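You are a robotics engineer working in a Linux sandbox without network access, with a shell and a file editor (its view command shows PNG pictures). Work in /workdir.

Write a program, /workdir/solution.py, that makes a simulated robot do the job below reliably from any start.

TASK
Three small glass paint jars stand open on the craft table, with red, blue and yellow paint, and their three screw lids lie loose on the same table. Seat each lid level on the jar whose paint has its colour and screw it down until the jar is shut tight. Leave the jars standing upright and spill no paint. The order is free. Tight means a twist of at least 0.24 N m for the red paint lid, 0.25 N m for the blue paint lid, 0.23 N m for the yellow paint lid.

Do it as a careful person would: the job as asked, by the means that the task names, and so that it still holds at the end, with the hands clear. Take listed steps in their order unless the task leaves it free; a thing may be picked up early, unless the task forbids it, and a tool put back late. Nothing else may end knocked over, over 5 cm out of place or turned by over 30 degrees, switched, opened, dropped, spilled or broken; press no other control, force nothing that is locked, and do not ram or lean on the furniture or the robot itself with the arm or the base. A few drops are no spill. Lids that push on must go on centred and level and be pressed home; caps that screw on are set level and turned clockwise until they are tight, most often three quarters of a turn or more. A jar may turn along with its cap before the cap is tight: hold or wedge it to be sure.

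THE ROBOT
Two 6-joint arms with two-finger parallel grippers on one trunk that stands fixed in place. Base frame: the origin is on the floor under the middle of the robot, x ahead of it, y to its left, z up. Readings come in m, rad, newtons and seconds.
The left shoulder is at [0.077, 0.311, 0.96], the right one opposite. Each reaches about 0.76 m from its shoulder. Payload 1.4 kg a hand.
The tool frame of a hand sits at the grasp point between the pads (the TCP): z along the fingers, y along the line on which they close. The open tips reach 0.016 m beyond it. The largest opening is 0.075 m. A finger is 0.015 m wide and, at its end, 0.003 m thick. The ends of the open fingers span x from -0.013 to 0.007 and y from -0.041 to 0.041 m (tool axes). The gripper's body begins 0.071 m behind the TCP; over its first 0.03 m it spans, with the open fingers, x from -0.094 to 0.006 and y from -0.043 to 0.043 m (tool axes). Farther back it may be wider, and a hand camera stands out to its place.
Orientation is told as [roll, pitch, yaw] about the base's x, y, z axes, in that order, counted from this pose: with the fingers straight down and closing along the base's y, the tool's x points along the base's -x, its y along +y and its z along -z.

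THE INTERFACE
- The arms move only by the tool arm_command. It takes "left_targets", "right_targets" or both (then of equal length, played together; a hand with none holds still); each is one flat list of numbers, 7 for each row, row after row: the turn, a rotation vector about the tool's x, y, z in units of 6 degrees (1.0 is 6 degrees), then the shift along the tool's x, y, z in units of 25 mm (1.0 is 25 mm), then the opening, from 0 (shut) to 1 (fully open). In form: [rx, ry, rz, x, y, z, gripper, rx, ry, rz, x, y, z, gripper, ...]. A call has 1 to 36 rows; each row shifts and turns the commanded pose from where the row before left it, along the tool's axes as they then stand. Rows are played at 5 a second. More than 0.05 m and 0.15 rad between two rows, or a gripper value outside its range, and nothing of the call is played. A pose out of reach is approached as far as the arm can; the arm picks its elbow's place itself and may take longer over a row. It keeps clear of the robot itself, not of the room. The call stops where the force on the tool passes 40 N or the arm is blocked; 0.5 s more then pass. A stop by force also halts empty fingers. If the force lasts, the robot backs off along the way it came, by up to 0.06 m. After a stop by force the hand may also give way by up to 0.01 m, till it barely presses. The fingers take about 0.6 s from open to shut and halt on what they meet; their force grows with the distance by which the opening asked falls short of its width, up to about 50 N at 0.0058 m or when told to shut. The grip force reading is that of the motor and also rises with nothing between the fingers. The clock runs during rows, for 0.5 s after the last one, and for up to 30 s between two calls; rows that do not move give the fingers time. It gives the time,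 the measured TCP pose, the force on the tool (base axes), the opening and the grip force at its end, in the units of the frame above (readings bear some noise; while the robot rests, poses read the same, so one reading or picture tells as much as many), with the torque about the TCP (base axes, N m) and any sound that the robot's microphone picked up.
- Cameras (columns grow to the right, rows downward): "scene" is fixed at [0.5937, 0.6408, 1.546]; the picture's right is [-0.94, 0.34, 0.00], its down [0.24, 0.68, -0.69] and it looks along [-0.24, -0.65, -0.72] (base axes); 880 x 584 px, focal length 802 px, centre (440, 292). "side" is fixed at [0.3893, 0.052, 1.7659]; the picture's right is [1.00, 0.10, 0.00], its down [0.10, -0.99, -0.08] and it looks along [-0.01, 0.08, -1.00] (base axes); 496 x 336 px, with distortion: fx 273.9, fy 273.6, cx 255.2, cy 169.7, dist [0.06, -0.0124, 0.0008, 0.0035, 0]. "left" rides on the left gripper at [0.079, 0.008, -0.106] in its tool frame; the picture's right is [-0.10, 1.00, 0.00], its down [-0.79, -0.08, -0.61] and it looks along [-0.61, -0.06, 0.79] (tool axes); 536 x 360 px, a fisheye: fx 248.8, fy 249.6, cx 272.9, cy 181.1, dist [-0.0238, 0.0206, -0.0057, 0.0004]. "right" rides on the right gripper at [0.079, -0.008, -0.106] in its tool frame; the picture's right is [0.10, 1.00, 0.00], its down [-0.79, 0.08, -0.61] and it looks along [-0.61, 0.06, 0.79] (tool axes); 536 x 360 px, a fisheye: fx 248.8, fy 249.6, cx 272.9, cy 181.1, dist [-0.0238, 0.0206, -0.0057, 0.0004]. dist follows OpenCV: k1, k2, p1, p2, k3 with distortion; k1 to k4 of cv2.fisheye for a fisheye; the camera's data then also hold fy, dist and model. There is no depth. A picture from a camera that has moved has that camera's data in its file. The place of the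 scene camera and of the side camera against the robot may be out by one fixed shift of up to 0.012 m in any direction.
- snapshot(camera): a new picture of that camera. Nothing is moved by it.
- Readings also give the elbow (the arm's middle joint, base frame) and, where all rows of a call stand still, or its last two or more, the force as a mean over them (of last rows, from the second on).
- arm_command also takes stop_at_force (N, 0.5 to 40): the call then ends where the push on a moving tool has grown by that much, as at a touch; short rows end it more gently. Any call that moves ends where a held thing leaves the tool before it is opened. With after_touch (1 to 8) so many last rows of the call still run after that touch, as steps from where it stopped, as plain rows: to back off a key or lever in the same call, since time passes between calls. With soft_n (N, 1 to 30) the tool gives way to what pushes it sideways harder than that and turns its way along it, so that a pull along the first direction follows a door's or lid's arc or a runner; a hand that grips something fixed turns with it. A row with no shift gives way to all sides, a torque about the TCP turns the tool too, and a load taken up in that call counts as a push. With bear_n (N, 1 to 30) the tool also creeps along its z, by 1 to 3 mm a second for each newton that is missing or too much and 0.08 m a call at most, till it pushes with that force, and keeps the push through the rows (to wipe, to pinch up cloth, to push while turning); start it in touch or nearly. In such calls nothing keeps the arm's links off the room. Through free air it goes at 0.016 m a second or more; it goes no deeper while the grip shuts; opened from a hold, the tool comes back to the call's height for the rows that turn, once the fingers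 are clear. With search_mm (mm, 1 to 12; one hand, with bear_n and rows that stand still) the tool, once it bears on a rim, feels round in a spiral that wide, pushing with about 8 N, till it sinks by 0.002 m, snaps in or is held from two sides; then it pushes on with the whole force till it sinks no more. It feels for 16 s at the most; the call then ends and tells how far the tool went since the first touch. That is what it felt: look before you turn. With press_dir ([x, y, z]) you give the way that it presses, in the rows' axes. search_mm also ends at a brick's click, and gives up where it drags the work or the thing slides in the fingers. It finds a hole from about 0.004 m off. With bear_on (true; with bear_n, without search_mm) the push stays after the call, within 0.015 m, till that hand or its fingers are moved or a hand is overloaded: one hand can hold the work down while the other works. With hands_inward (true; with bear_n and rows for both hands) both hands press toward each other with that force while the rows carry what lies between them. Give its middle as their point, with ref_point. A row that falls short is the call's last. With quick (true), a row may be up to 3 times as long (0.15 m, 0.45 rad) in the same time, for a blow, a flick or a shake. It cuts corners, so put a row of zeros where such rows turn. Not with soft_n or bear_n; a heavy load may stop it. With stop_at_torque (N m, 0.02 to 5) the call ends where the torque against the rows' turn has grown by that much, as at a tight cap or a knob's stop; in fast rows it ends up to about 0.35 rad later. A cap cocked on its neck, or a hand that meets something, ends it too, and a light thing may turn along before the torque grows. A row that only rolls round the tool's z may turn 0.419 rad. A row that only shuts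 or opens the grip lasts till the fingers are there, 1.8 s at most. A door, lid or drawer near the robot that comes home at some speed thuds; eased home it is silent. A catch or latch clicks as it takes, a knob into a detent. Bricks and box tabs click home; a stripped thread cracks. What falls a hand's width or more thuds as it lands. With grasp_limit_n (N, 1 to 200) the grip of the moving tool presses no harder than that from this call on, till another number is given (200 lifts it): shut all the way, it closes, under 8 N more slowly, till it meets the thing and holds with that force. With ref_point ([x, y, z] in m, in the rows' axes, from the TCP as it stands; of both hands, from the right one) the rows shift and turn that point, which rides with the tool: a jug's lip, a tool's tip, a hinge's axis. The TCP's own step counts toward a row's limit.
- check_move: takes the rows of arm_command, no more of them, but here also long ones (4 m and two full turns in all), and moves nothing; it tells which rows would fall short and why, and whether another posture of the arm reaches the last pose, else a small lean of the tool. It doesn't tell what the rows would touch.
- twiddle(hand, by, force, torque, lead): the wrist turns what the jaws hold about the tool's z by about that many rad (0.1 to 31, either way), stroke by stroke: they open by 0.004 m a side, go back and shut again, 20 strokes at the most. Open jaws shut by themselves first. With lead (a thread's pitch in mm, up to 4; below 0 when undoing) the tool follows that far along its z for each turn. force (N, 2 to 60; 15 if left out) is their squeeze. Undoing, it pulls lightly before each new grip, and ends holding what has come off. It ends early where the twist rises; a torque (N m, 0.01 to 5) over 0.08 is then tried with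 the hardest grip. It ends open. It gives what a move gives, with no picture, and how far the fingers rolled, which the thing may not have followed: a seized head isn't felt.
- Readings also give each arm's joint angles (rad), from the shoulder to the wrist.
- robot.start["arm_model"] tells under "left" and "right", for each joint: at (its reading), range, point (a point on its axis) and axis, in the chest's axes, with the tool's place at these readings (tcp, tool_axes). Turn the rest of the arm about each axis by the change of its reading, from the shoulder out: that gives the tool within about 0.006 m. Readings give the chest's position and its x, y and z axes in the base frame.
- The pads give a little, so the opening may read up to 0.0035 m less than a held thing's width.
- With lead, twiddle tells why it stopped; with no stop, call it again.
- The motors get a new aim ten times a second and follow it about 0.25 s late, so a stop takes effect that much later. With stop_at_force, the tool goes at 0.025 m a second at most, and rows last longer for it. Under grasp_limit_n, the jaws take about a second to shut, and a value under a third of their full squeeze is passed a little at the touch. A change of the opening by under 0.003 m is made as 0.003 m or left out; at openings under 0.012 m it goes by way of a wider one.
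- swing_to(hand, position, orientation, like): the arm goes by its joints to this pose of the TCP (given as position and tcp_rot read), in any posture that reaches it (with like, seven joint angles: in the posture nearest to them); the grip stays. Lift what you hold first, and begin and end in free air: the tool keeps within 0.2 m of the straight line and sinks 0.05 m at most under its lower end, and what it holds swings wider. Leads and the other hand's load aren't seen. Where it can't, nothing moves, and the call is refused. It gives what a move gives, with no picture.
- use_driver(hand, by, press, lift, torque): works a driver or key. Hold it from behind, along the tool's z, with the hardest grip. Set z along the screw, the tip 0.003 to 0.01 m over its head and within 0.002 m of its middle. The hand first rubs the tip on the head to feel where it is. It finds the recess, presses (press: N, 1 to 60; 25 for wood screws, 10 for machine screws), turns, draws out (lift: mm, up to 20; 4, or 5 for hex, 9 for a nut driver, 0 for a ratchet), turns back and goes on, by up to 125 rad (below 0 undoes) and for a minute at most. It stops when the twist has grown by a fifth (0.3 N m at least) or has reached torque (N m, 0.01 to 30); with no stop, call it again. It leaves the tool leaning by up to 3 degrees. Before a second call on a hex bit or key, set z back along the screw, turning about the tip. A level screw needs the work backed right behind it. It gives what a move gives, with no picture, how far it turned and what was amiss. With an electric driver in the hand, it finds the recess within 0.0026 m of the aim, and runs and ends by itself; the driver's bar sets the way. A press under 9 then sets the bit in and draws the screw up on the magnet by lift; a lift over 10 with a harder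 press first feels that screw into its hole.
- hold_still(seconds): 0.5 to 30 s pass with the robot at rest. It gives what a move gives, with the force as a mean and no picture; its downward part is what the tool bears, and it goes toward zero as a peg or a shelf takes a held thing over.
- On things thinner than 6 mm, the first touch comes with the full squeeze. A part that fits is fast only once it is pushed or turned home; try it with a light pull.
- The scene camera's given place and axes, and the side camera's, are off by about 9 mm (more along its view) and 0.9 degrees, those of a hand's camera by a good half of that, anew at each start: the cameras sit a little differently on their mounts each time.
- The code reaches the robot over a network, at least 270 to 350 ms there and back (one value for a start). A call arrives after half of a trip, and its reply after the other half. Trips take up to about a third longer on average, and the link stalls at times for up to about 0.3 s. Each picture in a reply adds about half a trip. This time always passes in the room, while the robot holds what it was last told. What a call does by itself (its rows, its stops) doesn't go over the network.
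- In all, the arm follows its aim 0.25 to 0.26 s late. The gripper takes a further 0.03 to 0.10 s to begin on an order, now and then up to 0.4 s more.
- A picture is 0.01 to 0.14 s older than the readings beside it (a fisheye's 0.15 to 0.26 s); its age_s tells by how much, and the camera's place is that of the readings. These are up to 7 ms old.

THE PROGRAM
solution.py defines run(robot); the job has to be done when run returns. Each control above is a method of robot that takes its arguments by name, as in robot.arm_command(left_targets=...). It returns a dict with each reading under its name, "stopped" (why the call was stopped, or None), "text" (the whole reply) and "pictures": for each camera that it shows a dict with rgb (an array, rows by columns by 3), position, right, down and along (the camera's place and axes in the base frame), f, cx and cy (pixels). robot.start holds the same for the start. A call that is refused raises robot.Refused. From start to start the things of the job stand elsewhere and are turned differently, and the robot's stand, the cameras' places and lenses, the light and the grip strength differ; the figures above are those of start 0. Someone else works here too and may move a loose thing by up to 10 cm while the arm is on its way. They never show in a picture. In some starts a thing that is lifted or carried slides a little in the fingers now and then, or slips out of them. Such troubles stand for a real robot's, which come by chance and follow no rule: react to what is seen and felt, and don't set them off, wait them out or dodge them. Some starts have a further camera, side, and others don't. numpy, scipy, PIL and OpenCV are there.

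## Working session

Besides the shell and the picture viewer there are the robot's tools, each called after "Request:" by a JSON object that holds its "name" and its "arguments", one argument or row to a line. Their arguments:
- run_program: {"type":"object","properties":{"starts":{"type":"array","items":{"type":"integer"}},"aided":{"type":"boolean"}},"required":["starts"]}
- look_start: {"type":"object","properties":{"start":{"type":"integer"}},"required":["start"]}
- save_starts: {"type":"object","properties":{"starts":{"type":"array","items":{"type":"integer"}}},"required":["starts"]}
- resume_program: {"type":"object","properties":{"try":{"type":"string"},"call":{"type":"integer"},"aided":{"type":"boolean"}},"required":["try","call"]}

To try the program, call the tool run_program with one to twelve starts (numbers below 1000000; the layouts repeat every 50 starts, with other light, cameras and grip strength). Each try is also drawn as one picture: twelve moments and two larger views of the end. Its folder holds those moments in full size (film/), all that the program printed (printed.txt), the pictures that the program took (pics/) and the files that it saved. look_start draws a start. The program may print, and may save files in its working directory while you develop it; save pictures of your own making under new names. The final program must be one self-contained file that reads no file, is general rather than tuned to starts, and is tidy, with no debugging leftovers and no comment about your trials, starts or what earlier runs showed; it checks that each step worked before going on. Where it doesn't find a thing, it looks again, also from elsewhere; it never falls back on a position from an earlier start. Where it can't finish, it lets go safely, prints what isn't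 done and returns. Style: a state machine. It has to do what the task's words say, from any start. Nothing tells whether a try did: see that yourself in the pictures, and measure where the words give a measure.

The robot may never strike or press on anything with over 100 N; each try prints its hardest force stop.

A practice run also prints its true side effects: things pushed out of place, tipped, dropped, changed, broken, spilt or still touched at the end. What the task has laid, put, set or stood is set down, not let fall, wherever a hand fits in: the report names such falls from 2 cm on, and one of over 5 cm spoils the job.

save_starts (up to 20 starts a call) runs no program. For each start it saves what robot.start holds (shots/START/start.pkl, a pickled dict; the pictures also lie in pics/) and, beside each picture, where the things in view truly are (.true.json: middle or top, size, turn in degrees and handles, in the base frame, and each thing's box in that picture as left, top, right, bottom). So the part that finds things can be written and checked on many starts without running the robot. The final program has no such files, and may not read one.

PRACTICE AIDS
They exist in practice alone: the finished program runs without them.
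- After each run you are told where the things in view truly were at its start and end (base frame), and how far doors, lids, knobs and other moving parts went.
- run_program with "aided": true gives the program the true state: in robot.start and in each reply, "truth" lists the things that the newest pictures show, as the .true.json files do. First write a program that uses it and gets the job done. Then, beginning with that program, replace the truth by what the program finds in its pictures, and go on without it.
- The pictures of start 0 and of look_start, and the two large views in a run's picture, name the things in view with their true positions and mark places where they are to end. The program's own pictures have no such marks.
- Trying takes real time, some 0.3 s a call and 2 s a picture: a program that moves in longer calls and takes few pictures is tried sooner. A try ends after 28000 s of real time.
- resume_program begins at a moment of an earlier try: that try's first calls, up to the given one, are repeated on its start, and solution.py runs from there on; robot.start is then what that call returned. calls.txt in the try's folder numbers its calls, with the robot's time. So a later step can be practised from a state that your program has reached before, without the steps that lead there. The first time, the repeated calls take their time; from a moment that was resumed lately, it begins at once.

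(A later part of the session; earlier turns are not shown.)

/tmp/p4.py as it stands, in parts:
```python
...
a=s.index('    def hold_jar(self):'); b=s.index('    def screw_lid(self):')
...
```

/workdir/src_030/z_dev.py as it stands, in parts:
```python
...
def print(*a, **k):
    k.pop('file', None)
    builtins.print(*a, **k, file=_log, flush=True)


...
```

Request:
{"name": "run_program", "arguments": {
  "starts": [40,41,42,43,44,45,46,47,48,49]
}}

```text
start 40: the program ran to its end; ended at 718 s after 376 calls; force stops 0; side effects: none; picture: runs/031_start40/film.png
truly, at the start (base frame, m): red paint jar middle [0.568, 0.211, 0.794], turned -34.0 degrees; blue paint jar middle [0.529, 0.049, 0.794], turned 4.0 degrees; yellow paint jar middle [0.363, -0.052, 0.794], turned -53.0 degrees; blue paint lid middle [0.46, 0.07, 0.767], turned -90.0 degrees; yellow paint lid middle [0.51, -0.16, 0.767], turned -90.0 degrees; red paint lid middle [0.47, 0.22, 0.767], turned -90.0 degrees
truly, at the end (base frame, m): red paint jar middle [0.563, 0.209, 0.794], turned -34.0 degrees; blue paint jar middle [0.532, 0.052, 0.794], turned 3.0 degrees; yellow paint jar middle [0.365, -0.054, 0.794], turned -54.0 degrees; red paint lid middle [0.563, 0.209, 0.824], turned 0.0 degrees; yellow paint lid middle [0.365, -0.054, 0.824], turned 21.0 degrees
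truly, parts that move: stapler top turns from -9 (shut) to -140 (open) degrees: -8.9 at the start, -8.9 to -8.9 on the way, -8.9 at the end; staple magazine turns from -7 (shut) to 2 (open) degrees: -6.6 at the start, -6.6 to -6.6 on the way, -6.6 at the end
Done: the yellow jar is shut tight, with a twist of 0.61 N m.
Done: the blue jar is shut tight, with a twist of 0.51 N m.
Done: the red jar is shut tight, with a twist of 0.64 N m.

start 41: the program ran to its end; ended at 780 s after 391 calls; force stops 0; side effects: none; picture: runs/031_start41/film.png
truly, at the start (base frame, m): red paint jar middle [0.535, -0.024, 0.794], turned 152.0 degrees; blue paint jar middle [0.525, -0.132, 0.794], turned -14.0 degrees; yellow paint jar middle [0.377, 0.004, 0.794], turned -103.0 degrees; blue paint lid middle [0.46, 0.02, 0.767], turned -90.0 degrees; red paint lid middle [0.47, 0.17, 0.767], turned -90.0 degrees; yellow paint lid middle [0.51, -0.21, 0.767], turned -90.0 degrees
truly, at the end (base frame, m): red paint jar middle [0.524, -0.008, 0.794], turned 150.0 degrees; blue paint jar middle [0.515, -0.135, 0.794], turned -14.0 degrees; yellow paint jar middle [0.381, 0.0, 0.794], turned -104.0 degrees; blue paint lid middle [0.515, -0.135, 0.824], turned 42.0 degrees; paper beak middle [0.635, -0.465, 0.761], its own corners [[0.624, -0.451, 0.761], [0.631, -0.482, 0.761], [0.646, -0.479, 0.761], [0.639, -0.448, 0.761]], 100% lying open
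truly, parts that move: stapler top turns from -9 (shut) to -140 (open) degrees: -8.9 at the start, -8.9 to -8.9 on the way, -8.9 at the end; staple magazine turns from -7 (shut) to 2 (open) degrees: -6.6 at the start, -6.6 to -6.6 on the way, -6.6 at the end
Done: the yellow jar is shut tight, with a twist of 0.57 N m.
Done: the blue jar is shut tight, with a twist of 0.56 N m.
Done: the red jar is shut tight, with a twist of 0.49 N m.

start 42: the program ran to its end; ended at 729 s after 382 calls; force stops 0; side effects: none; picture: runs/031_start42/film.png
truly, at the start (base frame, m): red paint jar middle [0.546, 0.162, 0.794], turned -66.0 degrees; blue paint jar middle [0.441, -0.161, 0.794], turned 106.0 degrees; yellow paint jar middle [0.514, -0.193, 0.794], turned -88.0 degrees; yellow paint lid middle [0.51, -0.26, 0.767], turned -90.0 degrees; blue paint lid middle [0.46, -0.03, 0.767], turned -90.0 degrees; red paint lid middle [0.47, 0.12, 0.767], turned -90.0 degrees
truly, at the end (base frame, m): red paint jar middle [0.549, 0.162, 0.794], turned -65.0 degrees; blue paint jar middle [0.431, -0.16, 0.794], turned 106.0 degrees; yellow paint jar middle [0.525, -0.189, 0.794], turned -88.0 degrees; blue paint lid middle [0.431, -0.16, 0.824], turned 1.0 degrees; yellow paint lid middle [0.525, -0.189, 0.824], turned 3.0 degrees; red paint lid middle [0.549, 0.162, 0.824], turned 10.0 degrees
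truly, parts that move: stapler top turns from -9 (shut) to -140 (open) degrees: -8.9 at the start, -8.9 to -8.9 on the way, -8.9 at the end
Done: the yellow jar is shut tight, with a twist of 0.59 N m.
Done: the blue jar is shut tight, with a twist of 0.56 N m.
Done: the red jar is shut tight, with a twist of 0.53 N m.

start 43: the program ran to its end; ended at 685 s after 355 calls; force stops 0; side effects: none; picture: runs/031_start43/film.png
truly, at the start (base frame, m): red paint jar middle [0.552, 0.005, 0.794], turned -31.0 degrees; blue paint jar middle [0.571, -0.124, 0.794], turned 157.0 degrees; yellow paint jar middle [0.357, -0.191, 0.794], turned 38.0 degrees; blue paint lid middle [0.46, -0.03, 0.767], turned -90.0 degrees; red paint lid middle [0.47, 0.12, 0.767], turned -90.0 degrees; yellow paint lid middle [0.51, -0.26, 0.767], turned -90.0 degrees
truly, at the end (base frame, m): red paint jar middle [0.547, 0.0, 0.794], turned -15.0 degrees; blue paint jar middle [0.569, -0.12, 0.794], turned 156.0 degrees; yellow paint jar middle [0.358, -0.196, 0.794], turned 31.0 degrees; yellow paint lid middle [0.358, -0.196, 0.824], turned 7.0 degrees
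truly, parts that move: stapler top turns from -9 (shut) to -140 (open) degrees: -8.9 at the start, -8.9 to -8.9 on the way, -8.9 at the end; staple magazine turns from -7 (shut) to 2 (open) degrees: -6.6 at the start, -6.6 to -6.6 on the way, -6.6 at the end
Done: the yellow jar is shut tight, with a twist of 0.77 N m.
Done: the blue jar is shut tight, with a twist of 0.63 N m.
Done: the red jar is shut tight, with a twist of 0.51 N m.

start 44: the program ran to its end; ended at 737 s after 396 calls; force stops 0; side effects: none; picture: runs/031_start44/film.png
truly, at the start (base frame, m): red paint jar middle [0.499, 0.026, 0.794], turned -30.0 degrees; blue paint jar middle [0.455, -0.105, 0.794], turned 171.0 degrees; yellow paint jar middle [0.386, -0.194, 0.794], turned 141.0 degrees; yellow paint lid middle [0.46, -0.21, 0.767], turned -90.0 degrees; blue paint lid middle [0.41, 0.02, 0.767], turned -90.0 degrees; red paint lid middle [0.42, 0.17, 0.767], turned -90.0 degrees
truly, at the end (base frame, m): red paint jar middle [0.491, 0.037, 0.794], turned -30.0 degrees; blue paint jar middle [0.459, -0.105, 0.794], turned 178.0 degrees; yellow paint jar middle [0.386, -0.195, 0.794], turned 140.0 degrees; yellow paint lid middle [0.386, -0.195, 0.824], turned 5.0 degrees; blue paint lid middle [0.459, -0.105, 0.824], turned -98.0 degrees; paper beak middle [0.585, -0.465, 0.761], its own corners [[0.574, -0.451, 0.761], [0.581, -0.482, 0.761], [0.596, -0.479, 0.761], [0.589, -0.448, 0.761]], 100% lying open; paper tail middle [0.59, -0.55, 0.761], its own corners [[0.581, -0.521, 0.761], [0.577, -0.569, 0.762], [0.583, -0.572, 0.762], [0.618, -0.538, 0.761]], 100% lying open
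truly, parts that move: stapler top turns from -9 (shut) to -140 (open) degrees: -8.9 at the start, -8.9 to -8.9 on the way, -8.9 at the end; staple magazine turns from -7 (shut) to 2 (open) degrees: -6.6 at the start, -6.6 to -6.6 on the way, -6.6 at the end
Done: the yellow jar is shut tight, with a twist of 0.62 N m.
Done: the blue jar is shut tight, with a twist of 0.60 N m.
Done: the red jar is shut tight, with a twist of 0.66 N m.

start 45: the program ran to its end; ended at 714 s after 380 calls; force stops 0; side effects: none; picture: runs/031_start45/film.png
truly, at the start (base frame, m): red paint jar middle [0.575, 0.048, 0.794], turned 55.0 degrees; blue paint jar middle [0.541, -0.108, 0.794], turned -141.0 degrees; yellow paint jar middle [0.372, -0.164, 0.794], turned 88.0 degrees; yellow paint lid middle [0.51, -0.21, 0.767], turned -90.0 degrees; blue paint lid middle [0.46, 0.02, 0.767], turned -90.0 degrees; red paint lid middle [0.47, 0.17, 0.767], turned -90.0 degrees
truly, at the end (base frame, m): red paint jar middle [0.578, 0.046, 0.794], turned 51.0 degrees; blue paint jar middle [0.54, -0.106, 0.794], turned -143.0 degrees; yellow paint jar middle [0.373, -0.168, 0.794], turned 86.0 degrees; yellow paint lid middle [0.373, -0.168, 0.824], turned 30.0 degrees
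truly, parts that move: stapler top turns from -9 (shut) to -140 (open) degrees: -8.9 at the start, -8.9 to -8.9 on the way, -8.9 at the end; staple magazine turns from -7 (shut) to 2 (open) degrees: -6.6 at the start, -6.6 to -6.6 on the way, -6.6 at the end
Done: the yellow jar is shut tight, with a twist of 0.81 N m.
Done: the blue jar is shut tight, with a twist of 0.50 N m.
Done: the red jar is shut tight, with a twist of 0.61 N m.

start 46: the program ran to its end; ended at 739 s after 383 calls; force stops 0; side effects: none; picture: runs/031_start46/film.png
truly, at the start (base frame, m): red paint jar middle [0.621, 0.117, 0.794], turned 47.0 degrees; blue paint jar middle [0.574, -0.06, 0.794], turned 132.0 degrees; yellow paint jar middle [0.471, -0.212, 0.794], turned -8.0 degrees; yellow paint lid middle [0.56, -0.21, 0.767], turned -90.0 degrees; blue paint lid middle [0.51, 0.02, 0.767], turned -90.0 degrees; red paint lid middle [0.52, 0.17, 0.767], turned -90.0 degrees
truly, at the end (base frame, m): red paint jar middle [0.613, 0.115, 0.794], turned 47.0 degrees; blue paint jar middle [0.575, -0.06, 0.794], turned 131.0 degrees; yellow paint jar middle [0.474, -0.213, 0.794], turned -7.0 degrees; yellow paint lid middle [0.474, -0.213, 0.824], turned 2.0 degrees
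truly, parts that move: stapler top turns from -9 (shut) to -140 (open) degrees: -8.9 at the start, -8.9 to -8.9 on the way, -8.9 at the end
Done: the yellow jar is shut tight, with a twist of 0.65 N m.
Done: the blue jar is shut tight, with a twist of 0.55 N m.
Done: the red jar is shut tight, with a twist of 0.58 N m.

start 47: the program ran to its end; ended at 743 s after 386 calls; force stops 0; side effects: none; picture: runs/031_start47/film.png
truly, at the start (base frame, m): red paint jar middle [0.531, 0.146, 0.794], turned 159.0 degrees; blue paint jar middle [0.56, -0.071, 0.794], turned 156.0 degrees; yellow paint jar middle [0.581, 0.009, 0.794], turned -108.0 degrees; red paint lid middle [0.52, 0.22, 0.767], turned -90.0 degrees; blue paint lid middle [0.51, 0.07, 0.767], turned -90.0 degrees; yellow paint lid middle [0.56, -0.16, 0.767], turned -90.0 degrees
truly, at the end (base frame, m): red paint jar middle [0.522, 0.145, 0.794], turned 156.0 degrees; blue paint jar middle [0.564, -0.063, 0.794], turned 161.0 degrees; yellow paint jar middle [0.575, 0.019, 0.794], turned -119.0 degrees; red paint lid middle [0.522, 0.145, 0.824], turned -8.0 degrees
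truly, parts that move: stapler top turns from -9 (shut) to -140 (open) degrees: -8.9 at the start, -8.9 to -8.9 on the way, -8.9 at the end
move_jar: the yellow jar is not in the fingers
Done: the yellow jar is shut tight, with a twist of 0.55 N m.
Done: the blue jar is shut tight, with a twist of 0.51 N m.
Done: the red jar is shut tight, with a twist of 0.55 N m.

start 48: the program ran to its end; ended at 716 s after 385 calls; force stops 0; side effects: none; picture: runs/031_start48/film.png
truly, at the start (base frame, m): red paint jar middle [0.622, 0.196, 0.794], turned -73.0 degrees; blue paint jar middle [0.619, -0.052, 0.794], turned -156.0 degrees; yellow paint jar middle [0.532, -0.127, 0.794], turned 63.0 degrees; yellow paint lid middle [0.56, -0.21, 0.767], turned -90.0 degrees; blue paint lid middle [0.51, 0.02, 0.767], turned -90.0 degrees; red paint lid middle [0.52, 0.17, 0.767], turned -90.0 degrees
truly, at the end (base frame, m): red paint jar middle [0.626, 0.193, 0.794], turned -74.0 degrees; blue paint jar middle [0.598, -0.035, 0.794], turned -157.0 degrees; yellow paint jar middle [0.517, -0.135, 0.794], turned 70.0 degrees; yellow paint lid middle [0.517, -0.135, 0.824], turned 14.0 degrees
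truly, parts that move: stapler top turns from -9 (shut) to -140 (open) degrees: -8.9 at the start, -8.9 to -8.9 on the way, -8.9 at the end
Done: the yellow jar is shut tight, with a twist of 0.59 N m.
Done: the blue jar is shut tight, with a twist of 0.53 N m.
Done: the red jar is shut tight, with a twist of 0.69 N m.

start 49: the program ran to its end; ended at 765 s after 395 calls; force stops 0; side effects: none; picture: runs/031_start49/film.png
truly, at the start (base frame, m): red paint jar middle [0.566, 0.01, 0.794], turned 26.0 degrees; blue paint jar middle [0.517, -0.106, 0.794], turned 119.0 degrees; yellow paint jar middle [0.401, -0.144, 0.794], turned -119.0 degrees; red paint lid middle [0.47, 0.12, 0.767], turned -90.0 degrees; blue paint lid middle [0.46, -0.03, 0.767], turned -90.0 degrees; yellow paint lid middle [0.51, -0.26, 0.767], turned -90.0 degrees
truly, at the end (base frame, m): red paint jar middle [0.568, 0.013, 0.794], turned 22.0 degrees; blue paint jar middle [0.517, -0.118, 0.794], turned 125.0 degrees; yellow paint jar middle [0.404, -0.145, 0.794], turned -120.0 degrees; yellow paint lid middle [0.404, -0.145, 0.824], turned 15.0 degrees; blue paint lid middle [0.517, -0.118, 0.824], turned 4.0 degrees; paper beak middle [0.635, -0.515, 0.761], its own corners [[0.624, -0.501, 0.761], [0.631, -0.532, 0.761], [0.646, -0.529, 0.761], [0.639, -0.498, 0.761]], 100% lying open
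truly, parts that move: stapler top turns from -9 (shut) to -140 (open) degrees: -8.9 at the start, -8.9 to -8.9 on the way, -8.9 at the end; staple magazine turns from -7 (shut) to 2 (open) degrees: -6.6 at the start, -6.6 to -6.6 on the way, -6.6 at the end
Done: the yellow jar is shut tight, with a twist of 0.52 N m.
Done: the blue jar is shut tight, with a twist of 0.54 N m.
Done: the red jar is shut tight, with a twist of 0.56 N m.
```

```bash
cd /workdir && ls runs/031_start47 runs/031_start47/film; ls runs/031_start47/pics | tail -6; python3 -c "
from PIL import Image; import glob
for f in sorted(glob.glob('runs/031_start47/film/*'))[-4:]: print(f, Image.open(f).size)"; head -c 900 runs/031_start47/calls.txt
```

```text
runs/031_start47:
calls.txt
film
film.png
pics
printed.txt
solution.py

runs/031_start47/film:
00_0s.png
01_23s.png
02_67s.png
03_95s.png
04_121s.png
05_175s.png
06_219s.png
07_312s.png
08_392s.png
09_486s.png
10_671s.png
11_743s.png
416_right.json
416_right.png
421_left.json
421_left.png
434_left.json
434_left.png
runs/031_start47/film/08_392s.png (640, 400)
runs/031_start47/film/09_486s.png (640, 400)
runs/031_start47/film/10_671s.png (640, 400)
runs/031_start47/film/11_743s.png (640, 400)
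1 3.4 s arm_command
2 5.0 s arm_command
3 6.4 s hold_still
4 6.8 s snapshot
5 10.9 s arm_command
6 12.3 s hold_still
7 12.6 s snapshot
8 16.6 s arm_command
9 17.9 s hold_still
10 18.3 s snapshot
11 21.3 s arm_command
12 22.7 s hold_still
13 23.1 s snapshot
14 27.4 s arm_command
15 31.2 s arm_command
16 32.5 s hold_still
17 32.9 s snapshot
18 36.2 s arm_command
19 37.6 s hold_still
20 38.0 s snapshot
21 41.9 s arm_command
22 43.2 s hold_still
23 43.6 s snapshot
24 46.5 s arm_command
25 47.9 s hold_still
26 48.3 s snapshot
27 60.0 s arm_command
28 61.3 s hold_still
29 61.7 s snapshot
30 63.3 s arm_command
31 64.5 s arm_command
32 66.8 s arm_command
33 67.9 s arm_command
34 70.0 s arm_command
35 71.3 s arm_command
36 73.6 s arm_command
37 75.9 s arm_command
38 78.6 s arm_command
39 79.7 s arm_command
40 81.0 s arm_command
41 82.8 s arm_command
42 89.3 s arm_command
43 93.5 s arm_command
44 
```

View /workdir/runs/031_start47/film.png

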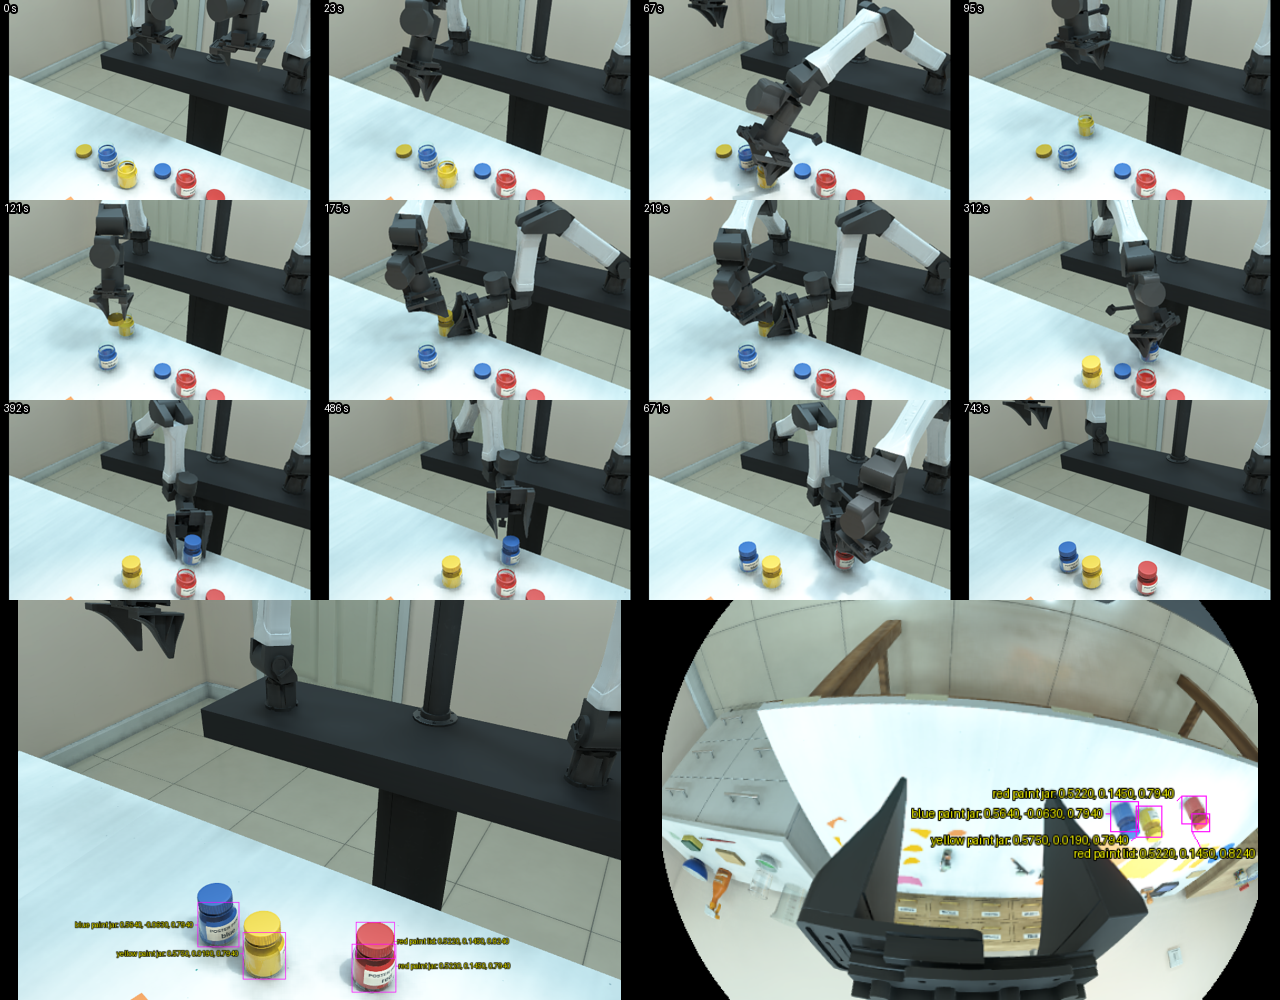

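```bash
cd /workdir && python3 - <<'E'
from PIL import Image, ImageDraw; import glob
M=Image.new('RGB',(640*3,400*4))
for k,s in enumerate(range(40,50)):
    im=Image.open(sorted(glob.glob(f'runs/031_start{s}/film/*'))[-1]).convert('RGB'); ImageDraw.Draw(im).text((5,5),str(s),fill=(255,0,0)); M.paste(im,(k%3*640,k//3*400))
M.save('v/a.png')
E
sed -n 27,52p runs/031_start47/calls.txt | tr '\n' ';'; ls runs/031_start47/pics/*.png | sed -n 10,20p; cat runs/031_start4?/printed.txt | sort | uniq -c | grep -v Done
```

```text
27 60.0 s arm_command;28 61.3 s hold_still;29 61.7 s snapshot;30 63.3 s arm_command;31 64.5 s arm_command;32 66.8 s arm_command;33 67.9 s arm_command;34 70.0 s arm_command;35 71.3 s arm_command;36 73.6 s arm_command;37 75.9 s arm_command;38 78.6 s arm_command;39 79.7 s arm_command;40 81.0 s arm_command;41 82.8 s arm_command;42 89.3 s arm_command;43 93.5 s arm_command;44 94.8 s hold_still;45 95.2 s snapshot;46 100.0 s arm_command;47 101.4 s hold_still;48 102.8 s hold_still;49 103.2 s snapshot;50 105.2 s arm_command;51 106.6 s hold_still;52 107.0 s snapshot;runs/031_start47/pics/026_left.png
runs/031_start47/pics/030_left.png
runs/031_start47/pics/034_left.png
runs/031_start47/pics/038_left.png
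runs/031_start47/pics/059_right.png
runs/031_start47/pics/064_right.png
runs/031_start47/pics/068_right.png
runs/031_start47/pics/081_right.png
runs/031_start47/pics/094_right.png
runs/031_start47/pics/096_right.png
runs/031_start47/pics/102_left.png
      1 move_jar: the yellow jar is not in the fingers
```

View /workdir/v/a.png

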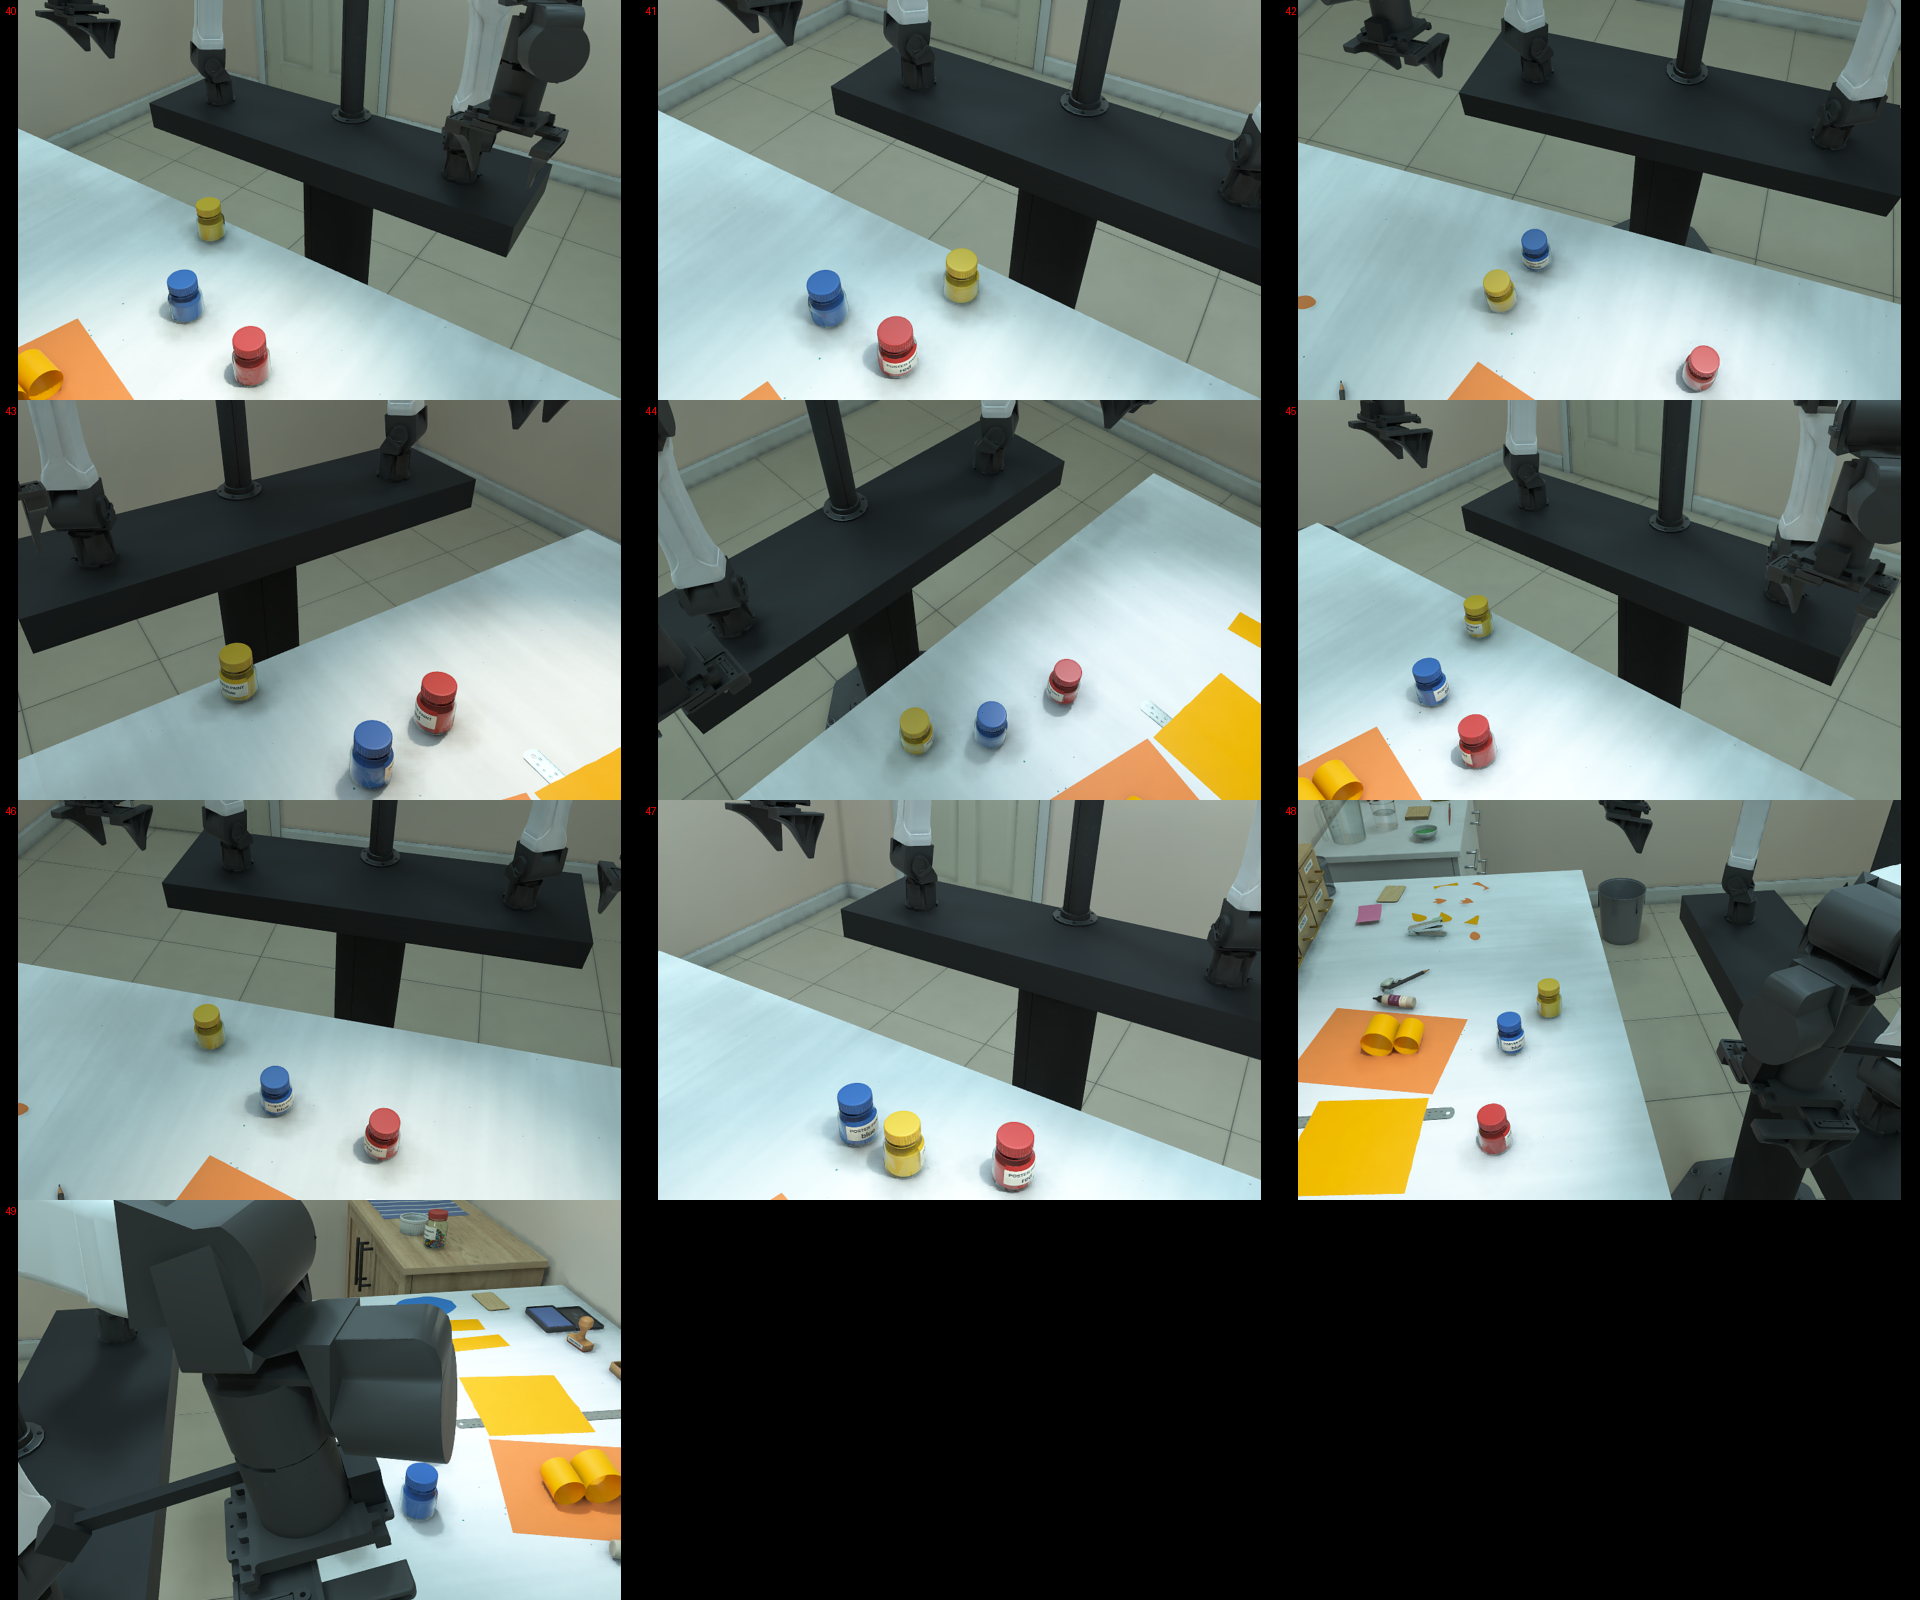

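```bash
cd /workdir && python3 - <<'E'
from PIL import Image, ImageDraw; import glob
a=sorted(glob.glob('runs/031_start49/pics/*.png'))[-3:]
b=[f'runs/031_start47/pics/{n}.png' for n in ('038_left','059_right','064_right')]
M=Image.new('RGB',(536*3,720))
for k,f in enumerate(a+b):
    im=Image.open(f).convert('RGB'); ImageDraw.Draw(im).text((5,5),f[5:],fill=(0,255,0)); M.paste(im,(k%3*536,k//3*360))
M.save('v/a.png')
E
cmp solution.py runs/031_start40/solution.py && echo same
```

```text
same
```

View /workdir/v/a.png

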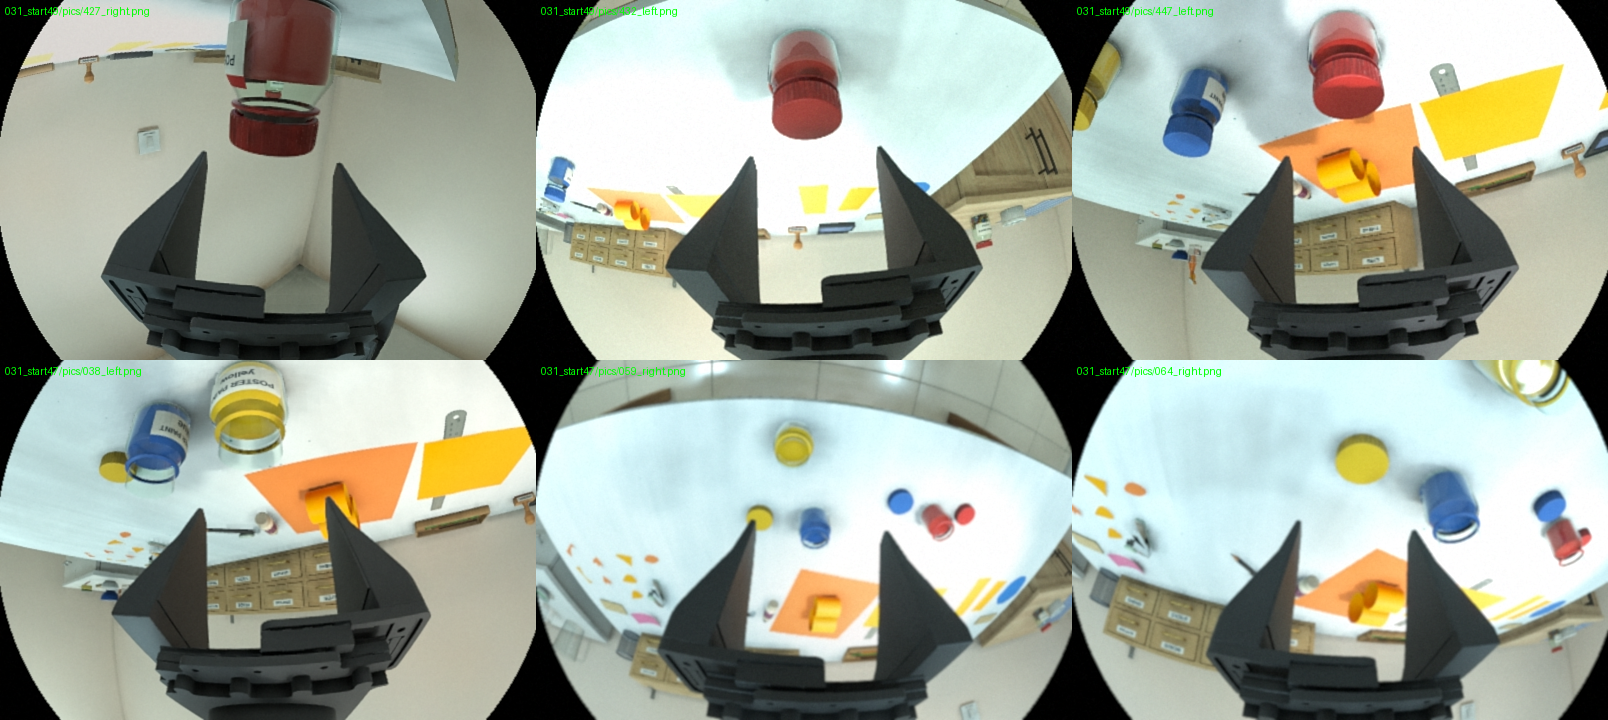

